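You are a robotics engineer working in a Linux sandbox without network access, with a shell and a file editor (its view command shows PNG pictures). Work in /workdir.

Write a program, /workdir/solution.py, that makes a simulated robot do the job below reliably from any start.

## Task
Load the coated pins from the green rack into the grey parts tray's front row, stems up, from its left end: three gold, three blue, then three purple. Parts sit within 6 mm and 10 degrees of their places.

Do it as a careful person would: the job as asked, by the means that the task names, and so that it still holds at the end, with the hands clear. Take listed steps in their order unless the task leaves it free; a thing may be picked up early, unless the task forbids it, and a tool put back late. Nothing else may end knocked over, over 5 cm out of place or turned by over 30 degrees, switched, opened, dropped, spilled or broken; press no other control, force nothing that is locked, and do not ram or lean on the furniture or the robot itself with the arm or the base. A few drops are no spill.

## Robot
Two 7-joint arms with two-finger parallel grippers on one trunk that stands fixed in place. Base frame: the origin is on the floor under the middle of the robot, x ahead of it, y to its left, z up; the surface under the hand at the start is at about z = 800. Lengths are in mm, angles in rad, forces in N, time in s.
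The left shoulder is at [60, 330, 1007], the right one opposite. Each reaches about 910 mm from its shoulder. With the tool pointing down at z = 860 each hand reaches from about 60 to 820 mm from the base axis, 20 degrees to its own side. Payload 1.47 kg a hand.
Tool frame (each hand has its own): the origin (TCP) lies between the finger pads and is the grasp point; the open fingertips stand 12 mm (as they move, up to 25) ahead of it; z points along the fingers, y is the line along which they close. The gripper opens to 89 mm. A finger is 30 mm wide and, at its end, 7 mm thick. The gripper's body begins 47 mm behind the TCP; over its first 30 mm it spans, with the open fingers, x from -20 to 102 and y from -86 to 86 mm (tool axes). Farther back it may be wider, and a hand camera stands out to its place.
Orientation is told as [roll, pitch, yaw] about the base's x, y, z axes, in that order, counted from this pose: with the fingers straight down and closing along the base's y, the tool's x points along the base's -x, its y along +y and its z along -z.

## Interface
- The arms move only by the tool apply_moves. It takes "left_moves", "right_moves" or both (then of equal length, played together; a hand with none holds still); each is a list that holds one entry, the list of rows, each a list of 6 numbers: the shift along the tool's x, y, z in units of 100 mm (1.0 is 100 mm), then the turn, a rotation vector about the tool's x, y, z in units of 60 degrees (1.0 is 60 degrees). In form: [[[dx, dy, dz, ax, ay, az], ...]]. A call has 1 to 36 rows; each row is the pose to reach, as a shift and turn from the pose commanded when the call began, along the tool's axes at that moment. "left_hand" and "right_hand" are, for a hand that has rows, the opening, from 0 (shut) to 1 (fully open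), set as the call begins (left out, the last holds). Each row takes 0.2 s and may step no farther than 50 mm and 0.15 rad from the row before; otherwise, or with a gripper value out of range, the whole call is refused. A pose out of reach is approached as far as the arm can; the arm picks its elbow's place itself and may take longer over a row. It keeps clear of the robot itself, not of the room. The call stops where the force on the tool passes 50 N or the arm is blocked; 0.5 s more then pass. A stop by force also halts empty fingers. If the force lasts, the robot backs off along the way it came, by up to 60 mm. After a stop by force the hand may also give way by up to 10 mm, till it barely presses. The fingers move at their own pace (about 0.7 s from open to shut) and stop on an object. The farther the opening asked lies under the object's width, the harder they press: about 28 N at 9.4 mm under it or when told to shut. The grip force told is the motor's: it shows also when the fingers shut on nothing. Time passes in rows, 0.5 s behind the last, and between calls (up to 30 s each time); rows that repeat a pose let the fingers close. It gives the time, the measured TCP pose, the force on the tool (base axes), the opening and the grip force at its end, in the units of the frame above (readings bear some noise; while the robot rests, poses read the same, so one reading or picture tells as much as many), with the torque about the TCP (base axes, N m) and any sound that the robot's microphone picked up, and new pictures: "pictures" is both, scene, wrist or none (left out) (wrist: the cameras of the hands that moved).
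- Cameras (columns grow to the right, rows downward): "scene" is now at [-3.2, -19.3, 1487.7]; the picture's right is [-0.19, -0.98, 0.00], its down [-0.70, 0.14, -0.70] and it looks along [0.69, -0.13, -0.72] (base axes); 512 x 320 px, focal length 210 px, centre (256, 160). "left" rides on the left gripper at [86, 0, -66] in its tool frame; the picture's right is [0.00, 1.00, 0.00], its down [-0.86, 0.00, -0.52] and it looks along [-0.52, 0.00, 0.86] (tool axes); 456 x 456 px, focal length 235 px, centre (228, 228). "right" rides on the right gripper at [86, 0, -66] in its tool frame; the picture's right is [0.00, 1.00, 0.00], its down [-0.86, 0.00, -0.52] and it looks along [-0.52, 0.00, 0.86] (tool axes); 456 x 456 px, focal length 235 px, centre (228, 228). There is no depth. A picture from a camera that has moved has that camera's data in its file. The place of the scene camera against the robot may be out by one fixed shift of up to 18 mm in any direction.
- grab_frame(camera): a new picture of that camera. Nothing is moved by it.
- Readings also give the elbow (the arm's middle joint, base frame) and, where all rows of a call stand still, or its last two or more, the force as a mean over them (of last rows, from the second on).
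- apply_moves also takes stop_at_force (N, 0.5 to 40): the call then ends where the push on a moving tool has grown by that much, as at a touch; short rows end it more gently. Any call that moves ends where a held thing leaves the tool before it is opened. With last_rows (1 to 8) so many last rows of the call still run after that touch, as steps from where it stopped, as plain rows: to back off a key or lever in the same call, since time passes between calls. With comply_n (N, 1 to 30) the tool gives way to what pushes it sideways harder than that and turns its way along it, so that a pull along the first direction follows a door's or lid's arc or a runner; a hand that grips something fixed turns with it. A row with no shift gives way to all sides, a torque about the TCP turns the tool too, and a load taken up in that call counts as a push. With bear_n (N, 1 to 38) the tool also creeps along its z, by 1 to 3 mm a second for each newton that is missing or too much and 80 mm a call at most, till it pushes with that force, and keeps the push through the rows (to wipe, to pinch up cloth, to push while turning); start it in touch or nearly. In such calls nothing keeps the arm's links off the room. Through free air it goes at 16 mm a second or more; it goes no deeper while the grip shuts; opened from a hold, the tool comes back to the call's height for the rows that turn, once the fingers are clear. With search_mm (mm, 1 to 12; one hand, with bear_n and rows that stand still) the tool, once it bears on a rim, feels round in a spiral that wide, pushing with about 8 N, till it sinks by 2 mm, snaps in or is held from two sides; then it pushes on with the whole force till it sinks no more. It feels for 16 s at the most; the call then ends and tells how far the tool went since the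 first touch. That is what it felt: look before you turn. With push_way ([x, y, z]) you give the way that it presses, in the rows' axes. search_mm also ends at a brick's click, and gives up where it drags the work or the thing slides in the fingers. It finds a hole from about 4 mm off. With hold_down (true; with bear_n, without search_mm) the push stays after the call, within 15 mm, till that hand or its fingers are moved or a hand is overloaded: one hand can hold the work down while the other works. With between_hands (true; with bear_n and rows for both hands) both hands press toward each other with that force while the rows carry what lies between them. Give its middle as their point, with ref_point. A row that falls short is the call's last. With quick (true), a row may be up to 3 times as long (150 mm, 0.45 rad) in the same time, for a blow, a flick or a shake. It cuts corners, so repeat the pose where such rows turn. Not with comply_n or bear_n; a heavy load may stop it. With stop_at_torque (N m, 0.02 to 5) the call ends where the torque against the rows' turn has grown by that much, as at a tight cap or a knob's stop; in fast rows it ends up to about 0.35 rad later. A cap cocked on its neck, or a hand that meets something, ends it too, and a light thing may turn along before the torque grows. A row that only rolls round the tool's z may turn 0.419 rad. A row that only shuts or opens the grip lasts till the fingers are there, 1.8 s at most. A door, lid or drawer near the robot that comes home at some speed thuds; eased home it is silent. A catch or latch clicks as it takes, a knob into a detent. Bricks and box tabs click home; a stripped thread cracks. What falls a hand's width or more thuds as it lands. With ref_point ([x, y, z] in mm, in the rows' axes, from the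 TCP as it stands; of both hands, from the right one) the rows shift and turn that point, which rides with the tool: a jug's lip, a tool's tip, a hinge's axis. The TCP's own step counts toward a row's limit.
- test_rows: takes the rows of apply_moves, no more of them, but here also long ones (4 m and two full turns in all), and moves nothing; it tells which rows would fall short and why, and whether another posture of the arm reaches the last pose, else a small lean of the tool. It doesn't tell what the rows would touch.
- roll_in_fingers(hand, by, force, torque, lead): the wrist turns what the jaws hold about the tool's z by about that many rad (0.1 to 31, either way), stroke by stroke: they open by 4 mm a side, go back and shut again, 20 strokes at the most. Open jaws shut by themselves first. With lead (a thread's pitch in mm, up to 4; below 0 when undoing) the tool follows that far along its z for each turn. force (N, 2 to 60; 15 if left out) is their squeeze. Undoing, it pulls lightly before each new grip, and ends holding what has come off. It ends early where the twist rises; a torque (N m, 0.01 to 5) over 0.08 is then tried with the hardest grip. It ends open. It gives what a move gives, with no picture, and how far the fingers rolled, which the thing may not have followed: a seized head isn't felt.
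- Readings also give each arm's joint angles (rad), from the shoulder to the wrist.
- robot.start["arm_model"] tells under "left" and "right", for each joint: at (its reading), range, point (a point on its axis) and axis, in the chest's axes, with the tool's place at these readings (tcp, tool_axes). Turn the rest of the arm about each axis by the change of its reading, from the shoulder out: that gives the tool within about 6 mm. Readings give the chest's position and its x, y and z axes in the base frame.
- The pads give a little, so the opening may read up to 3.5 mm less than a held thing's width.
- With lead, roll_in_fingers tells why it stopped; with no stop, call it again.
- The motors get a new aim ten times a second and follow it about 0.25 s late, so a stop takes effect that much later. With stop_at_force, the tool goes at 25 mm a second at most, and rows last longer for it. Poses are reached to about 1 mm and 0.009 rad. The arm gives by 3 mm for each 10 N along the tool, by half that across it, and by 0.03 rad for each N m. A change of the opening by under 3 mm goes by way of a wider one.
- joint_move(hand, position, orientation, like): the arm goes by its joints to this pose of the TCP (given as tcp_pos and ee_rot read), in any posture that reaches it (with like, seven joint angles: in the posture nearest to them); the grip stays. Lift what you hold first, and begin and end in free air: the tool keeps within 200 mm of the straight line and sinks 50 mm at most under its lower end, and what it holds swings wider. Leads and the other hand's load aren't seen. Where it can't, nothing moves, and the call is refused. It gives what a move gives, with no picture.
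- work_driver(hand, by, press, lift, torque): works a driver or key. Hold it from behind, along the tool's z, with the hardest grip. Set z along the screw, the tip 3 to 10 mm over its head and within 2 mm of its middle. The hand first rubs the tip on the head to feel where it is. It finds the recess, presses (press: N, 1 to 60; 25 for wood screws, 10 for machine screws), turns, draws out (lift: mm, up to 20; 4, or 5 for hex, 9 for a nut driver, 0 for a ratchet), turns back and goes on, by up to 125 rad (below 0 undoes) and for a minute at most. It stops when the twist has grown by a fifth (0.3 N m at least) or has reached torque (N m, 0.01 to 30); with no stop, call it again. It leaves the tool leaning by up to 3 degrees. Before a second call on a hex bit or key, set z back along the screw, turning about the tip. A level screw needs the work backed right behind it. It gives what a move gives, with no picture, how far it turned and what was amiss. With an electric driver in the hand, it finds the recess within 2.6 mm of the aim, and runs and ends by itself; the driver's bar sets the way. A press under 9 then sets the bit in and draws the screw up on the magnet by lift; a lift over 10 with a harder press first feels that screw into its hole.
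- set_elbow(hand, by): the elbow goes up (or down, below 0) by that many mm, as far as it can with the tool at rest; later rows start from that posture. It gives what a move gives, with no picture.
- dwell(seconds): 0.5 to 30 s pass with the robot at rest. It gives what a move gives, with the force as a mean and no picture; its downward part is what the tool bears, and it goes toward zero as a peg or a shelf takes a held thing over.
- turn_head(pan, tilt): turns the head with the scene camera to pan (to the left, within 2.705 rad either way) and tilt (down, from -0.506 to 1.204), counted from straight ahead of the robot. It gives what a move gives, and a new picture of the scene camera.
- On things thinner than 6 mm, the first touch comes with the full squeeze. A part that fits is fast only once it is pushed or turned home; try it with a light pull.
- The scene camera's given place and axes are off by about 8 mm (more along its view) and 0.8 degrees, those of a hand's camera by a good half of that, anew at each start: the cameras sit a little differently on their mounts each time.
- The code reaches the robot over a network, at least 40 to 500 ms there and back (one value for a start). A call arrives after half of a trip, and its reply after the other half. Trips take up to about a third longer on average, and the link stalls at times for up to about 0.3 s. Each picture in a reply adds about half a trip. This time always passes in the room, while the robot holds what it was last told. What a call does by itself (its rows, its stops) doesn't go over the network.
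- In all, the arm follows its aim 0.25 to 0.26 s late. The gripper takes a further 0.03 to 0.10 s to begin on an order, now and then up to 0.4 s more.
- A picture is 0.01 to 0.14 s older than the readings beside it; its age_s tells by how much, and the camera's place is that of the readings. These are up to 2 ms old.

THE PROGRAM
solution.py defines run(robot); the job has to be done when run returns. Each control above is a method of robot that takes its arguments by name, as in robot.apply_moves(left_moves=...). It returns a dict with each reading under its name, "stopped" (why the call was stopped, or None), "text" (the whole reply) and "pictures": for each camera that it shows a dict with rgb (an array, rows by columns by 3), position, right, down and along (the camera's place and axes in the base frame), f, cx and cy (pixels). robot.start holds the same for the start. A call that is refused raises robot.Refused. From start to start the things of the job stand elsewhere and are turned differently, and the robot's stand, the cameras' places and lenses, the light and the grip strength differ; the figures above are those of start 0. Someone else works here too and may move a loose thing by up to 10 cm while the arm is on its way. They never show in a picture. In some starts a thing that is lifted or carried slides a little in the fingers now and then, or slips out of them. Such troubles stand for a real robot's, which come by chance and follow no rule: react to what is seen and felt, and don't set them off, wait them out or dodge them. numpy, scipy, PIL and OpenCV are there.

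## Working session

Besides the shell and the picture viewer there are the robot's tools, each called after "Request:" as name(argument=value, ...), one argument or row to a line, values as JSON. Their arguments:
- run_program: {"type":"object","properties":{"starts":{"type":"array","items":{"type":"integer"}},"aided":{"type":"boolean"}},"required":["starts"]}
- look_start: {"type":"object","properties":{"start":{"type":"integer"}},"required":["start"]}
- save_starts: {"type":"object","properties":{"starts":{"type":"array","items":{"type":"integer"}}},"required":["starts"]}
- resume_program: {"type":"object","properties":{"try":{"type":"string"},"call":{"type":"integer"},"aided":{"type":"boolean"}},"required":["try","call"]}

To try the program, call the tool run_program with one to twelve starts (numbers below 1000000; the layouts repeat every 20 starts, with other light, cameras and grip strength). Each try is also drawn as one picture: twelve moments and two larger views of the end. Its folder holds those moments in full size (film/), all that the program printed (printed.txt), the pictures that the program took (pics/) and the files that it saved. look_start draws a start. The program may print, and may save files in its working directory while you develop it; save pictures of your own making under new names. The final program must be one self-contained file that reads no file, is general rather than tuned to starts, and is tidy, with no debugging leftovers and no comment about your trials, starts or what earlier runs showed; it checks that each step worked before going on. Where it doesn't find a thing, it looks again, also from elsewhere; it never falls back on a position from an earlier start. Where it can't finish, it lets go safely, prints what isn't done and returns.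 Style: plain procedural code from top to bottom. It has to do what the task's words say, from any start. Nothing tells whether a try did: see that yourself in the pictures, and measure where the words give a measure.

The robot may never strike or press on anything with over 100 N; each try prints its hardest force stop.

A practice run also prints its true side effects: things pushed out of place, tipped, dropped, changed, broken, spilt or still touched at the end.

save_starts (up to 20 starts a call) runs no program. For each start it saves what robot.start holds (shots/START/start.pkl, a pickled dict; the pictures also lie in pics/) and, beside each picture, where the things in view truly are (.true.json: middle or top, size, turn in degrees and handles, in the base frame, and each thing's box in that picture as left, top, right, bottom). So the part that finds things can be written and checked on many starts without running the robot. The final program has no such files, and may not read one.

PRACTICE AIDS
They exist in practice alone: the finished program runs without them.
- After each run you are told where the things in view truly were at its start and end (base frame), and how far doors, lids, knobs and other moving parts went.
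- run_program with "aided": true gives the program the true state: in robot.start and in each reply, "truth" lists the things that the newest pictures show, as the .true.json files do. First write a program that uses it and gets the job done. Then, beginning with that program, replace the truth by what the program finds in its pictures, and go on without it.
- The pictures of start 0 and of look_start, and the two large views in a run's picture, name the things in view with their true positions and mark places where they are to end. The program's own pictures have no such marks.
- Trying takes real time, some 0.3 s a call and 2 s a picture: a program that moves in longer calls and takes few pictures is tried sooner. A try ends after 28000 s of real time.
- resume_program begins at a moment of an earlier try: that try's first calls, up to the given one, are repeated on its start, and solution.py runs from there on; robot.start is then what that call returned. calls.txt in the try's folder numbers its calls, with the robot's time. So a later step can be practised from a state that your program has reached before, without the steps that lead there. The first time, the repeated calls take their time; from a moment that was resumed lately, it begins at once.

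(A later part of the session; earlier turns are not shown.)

View /workdir/m.png

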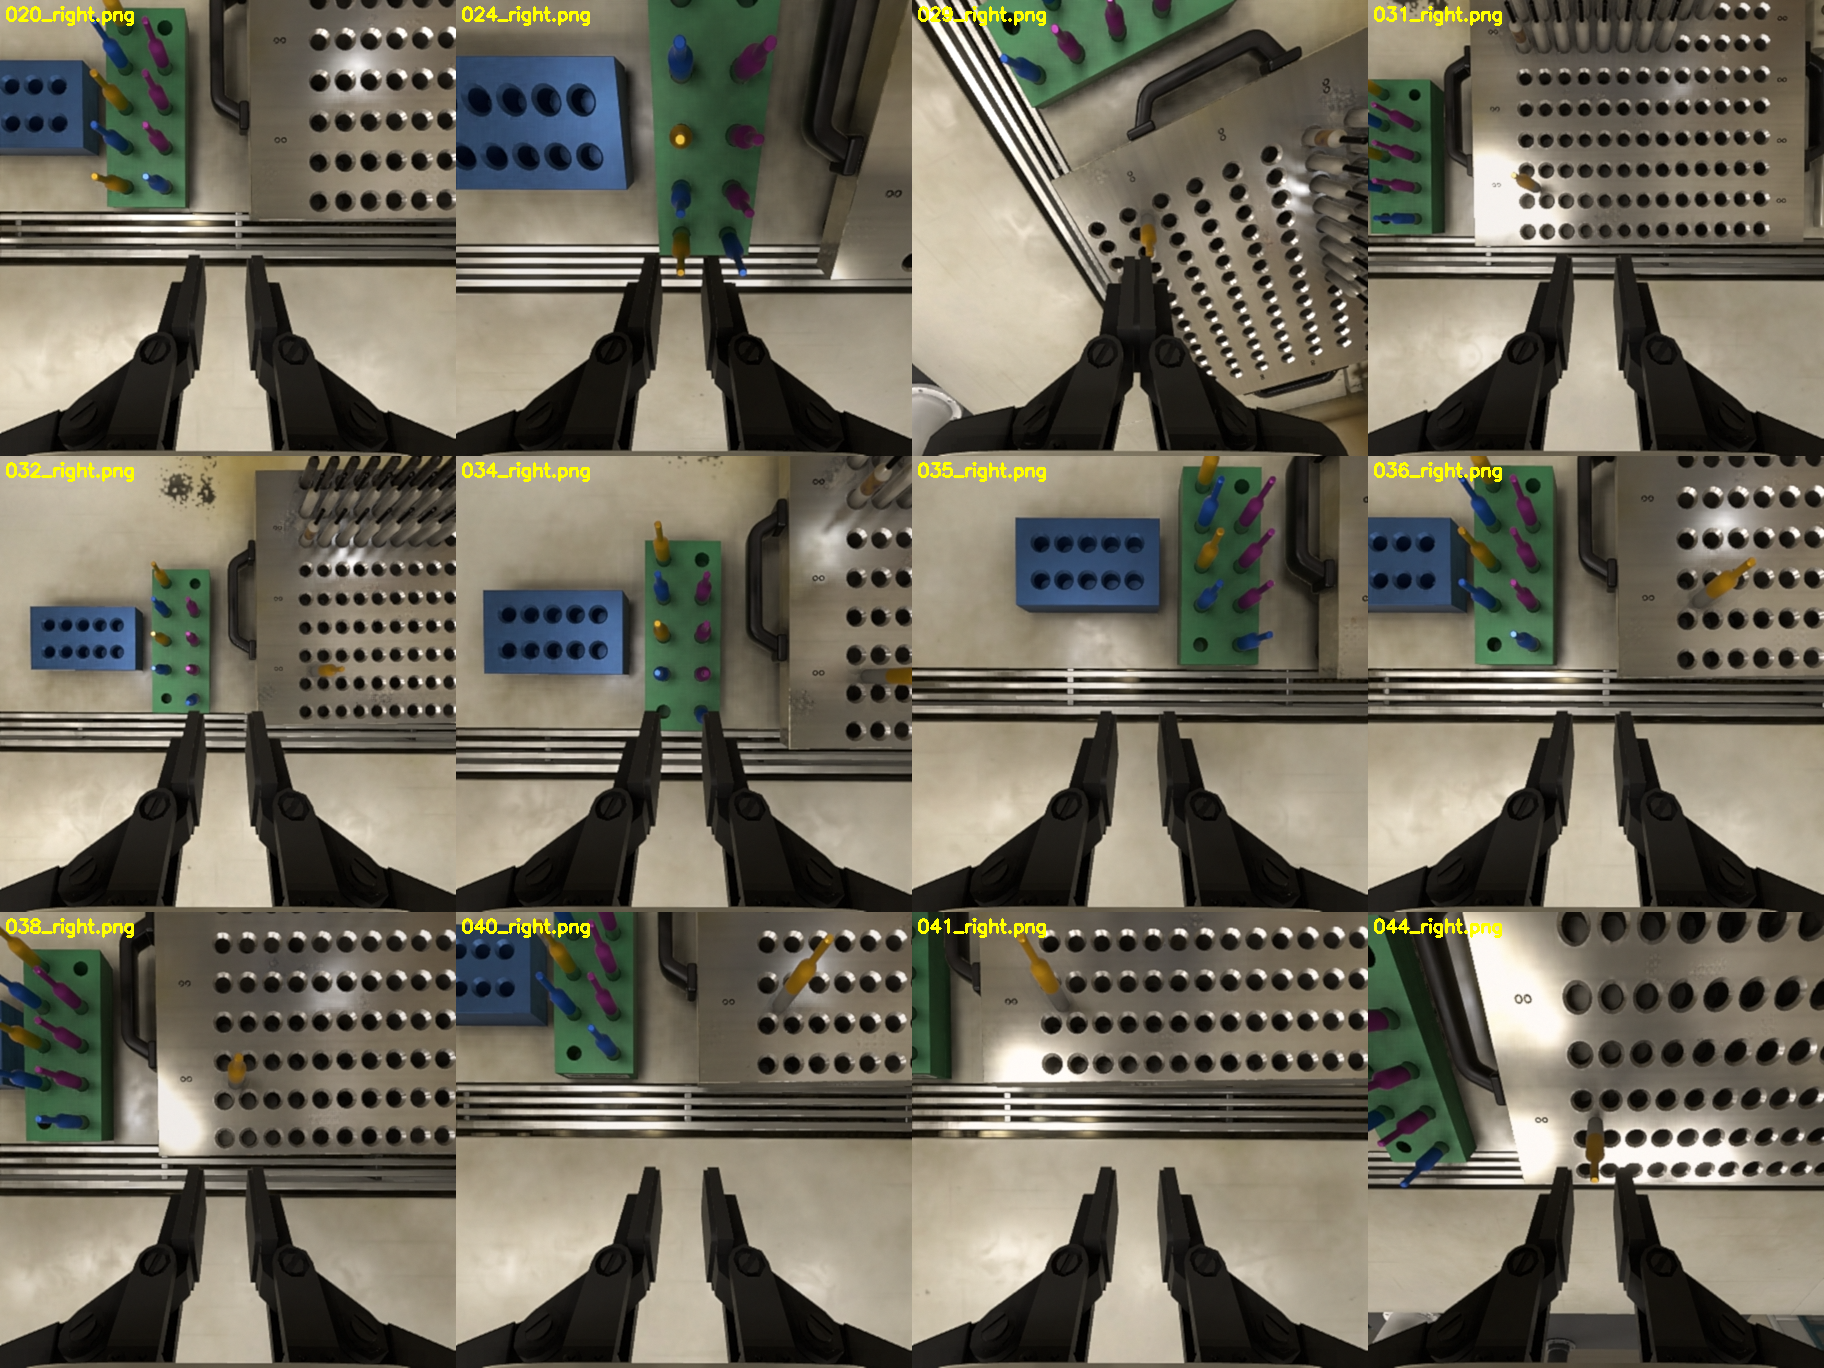

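```bash
cd /workdir && python3 - <<'E'
import cv2,numpy as np,glob,os
def mont(d,names,out):
    t=[]
    for n in names:
        im=cv2.imread(f'{d}/pics/{n}');cv2.putText(im,n,(5,20),0,0.6,(0,255,255),2);t.append(im)
    while len(t)%4:t.append(t[0]*0)
    cv2.imwrite(out,np.vstack([np.hstack(t[i:i+4]) for i in range(0,len(t),4)]))
a=sorted(os.path.basename(p) for p in glob.glob('runs/031_start108/pics/*right.png'))
mont('runs/031_start108',[n for n in a if '069'<=n[:3]<='100'],'m2.png')
E
for s in 100 101 102 103 104 105 106 107 108 109 110 111; do echo $s $(wc -l < runs/031_start$s/calls.txt) $(grep -c test_rows runs/031_start$s/calls.txt) $(ls runs/031_start$s/pics/*.png | wc -l) $(cat runs/031_start$s/printed.txt); cmp runs/031_start$s/solution.py solution.py; done
```

```text
100 126 9 44 All nine pins are seen in their places.
101 125 9 44 All nine pins are seen in their places.
102 131 9 44 All nine pins are seen in their places.
103 125 9 44 All nine pins are seen in their places.
104 126 9 44 All nine pins are seen in their places.
105 127 9 46 All nine pins are seen in their places.
106 141 10 54 All nine pins are seen in their places.
107 130 9 44 All nine pins are seen in their places.
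108 139 10 53 All nine pins are seen in their places.
109 125 9 44 All nine pins are seen in their places.
110 131 9 44 All nine pins are seen in their places.
111 135 9 44 All nine pins are seen in their places.
```

View /workdir/m2.png

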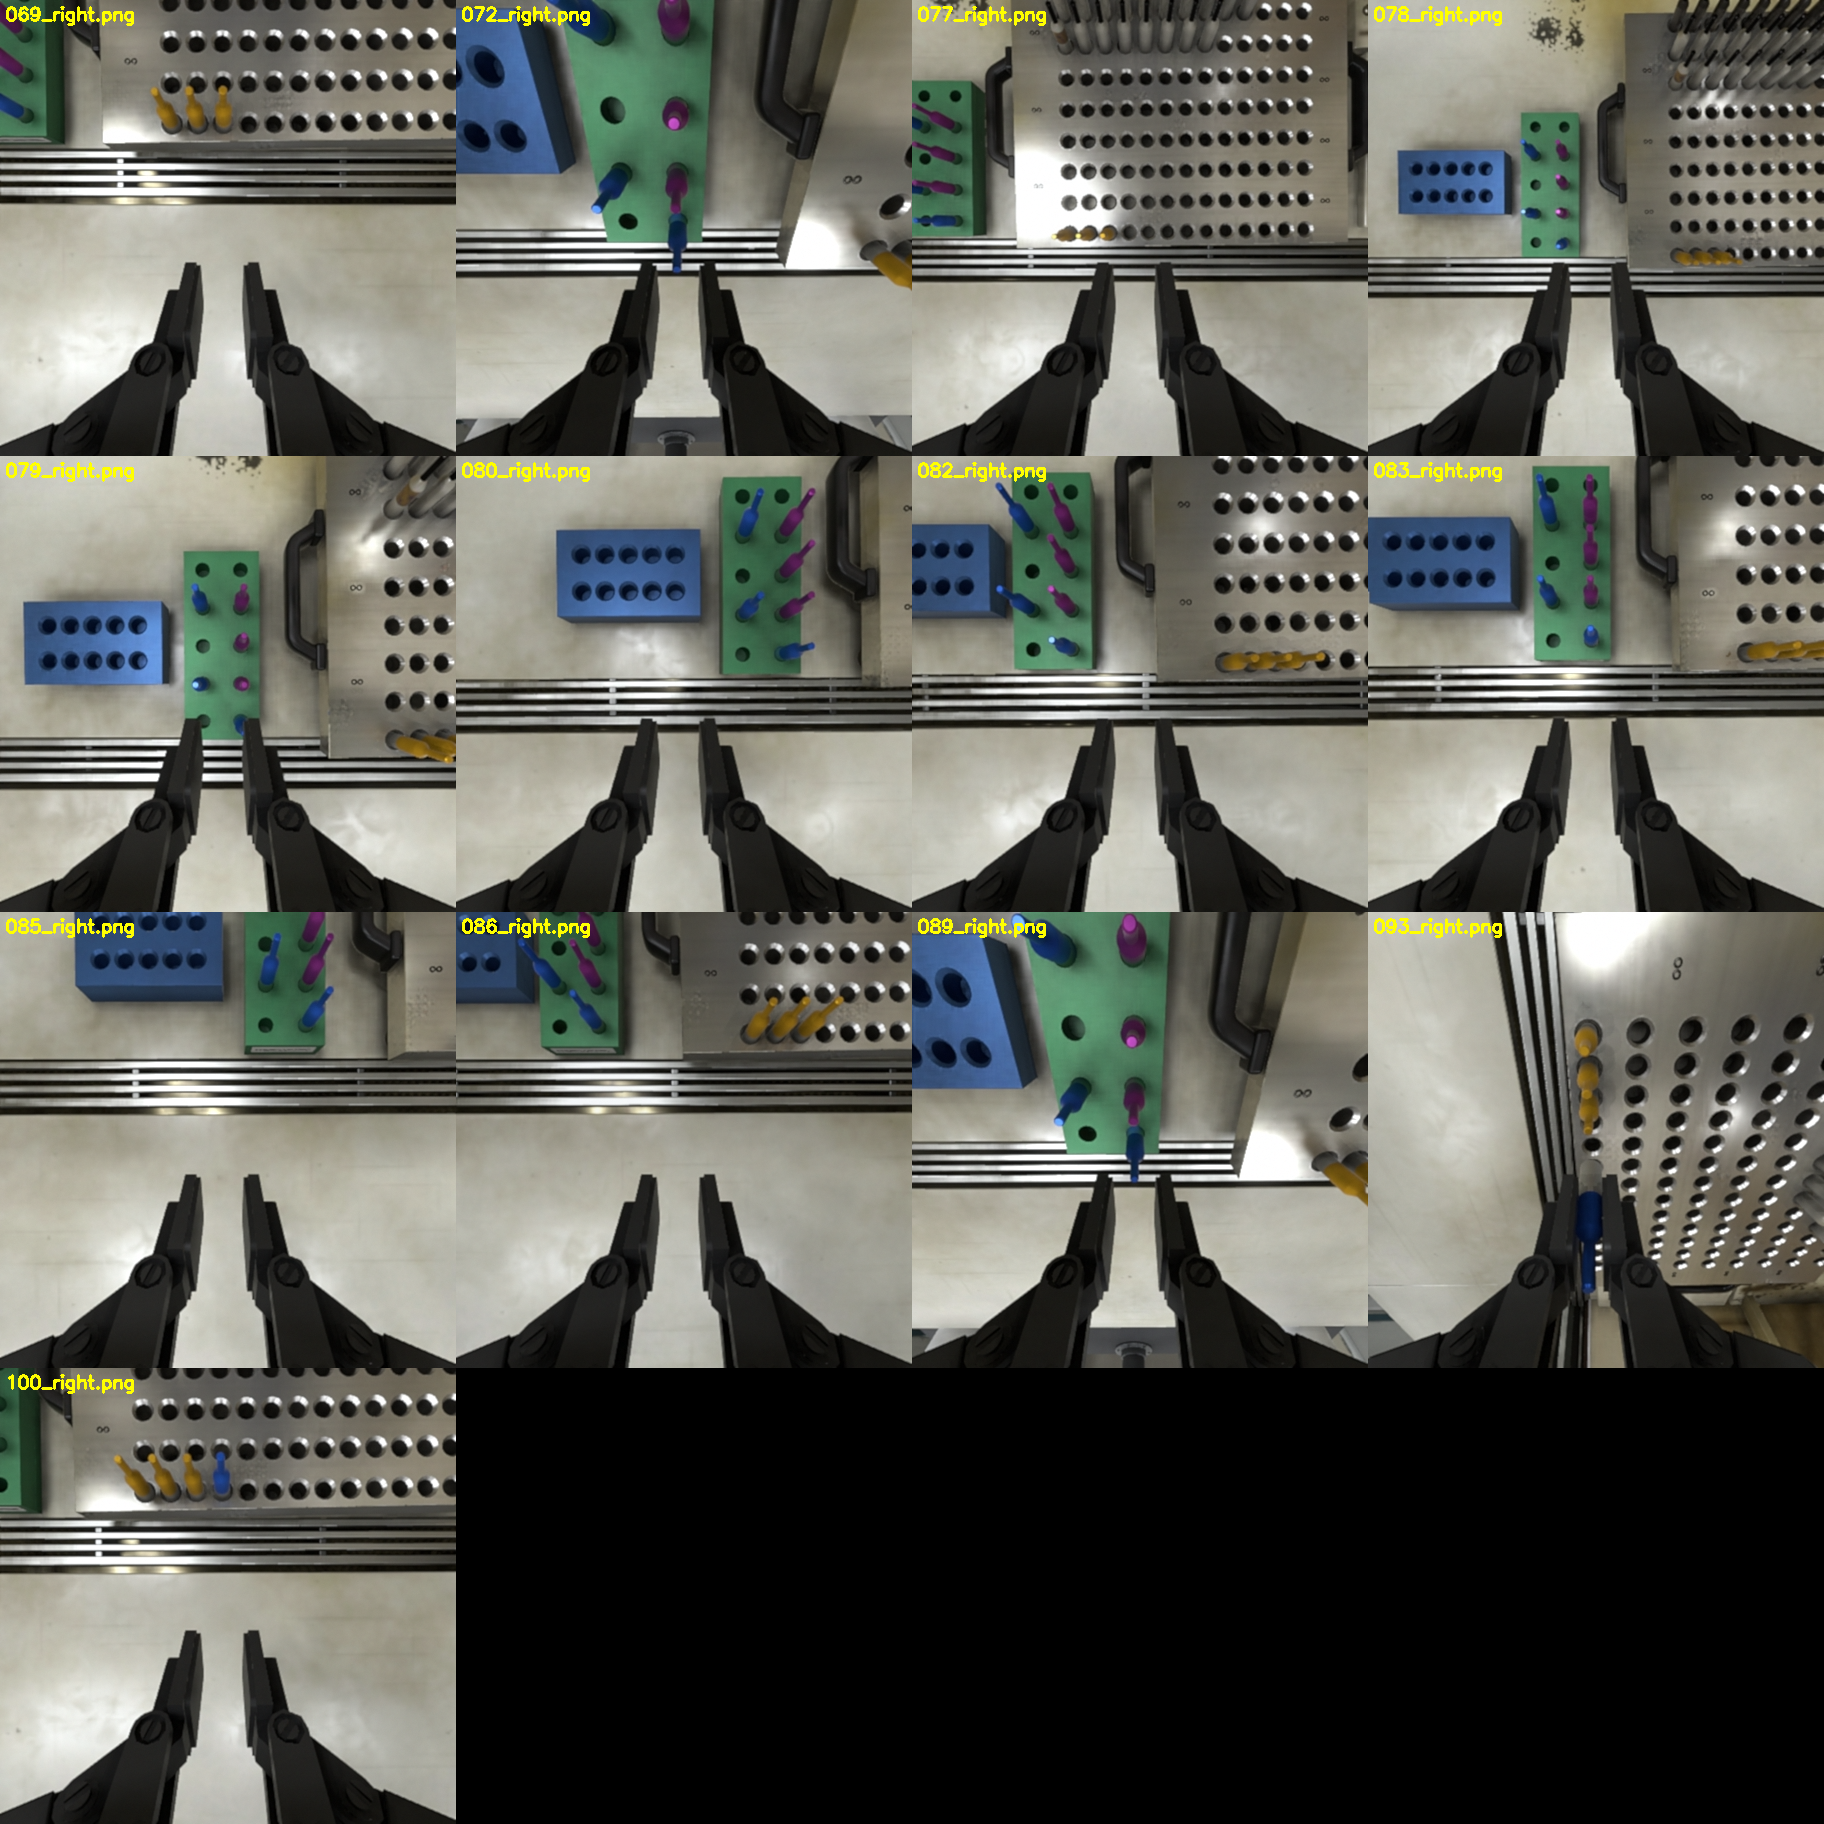

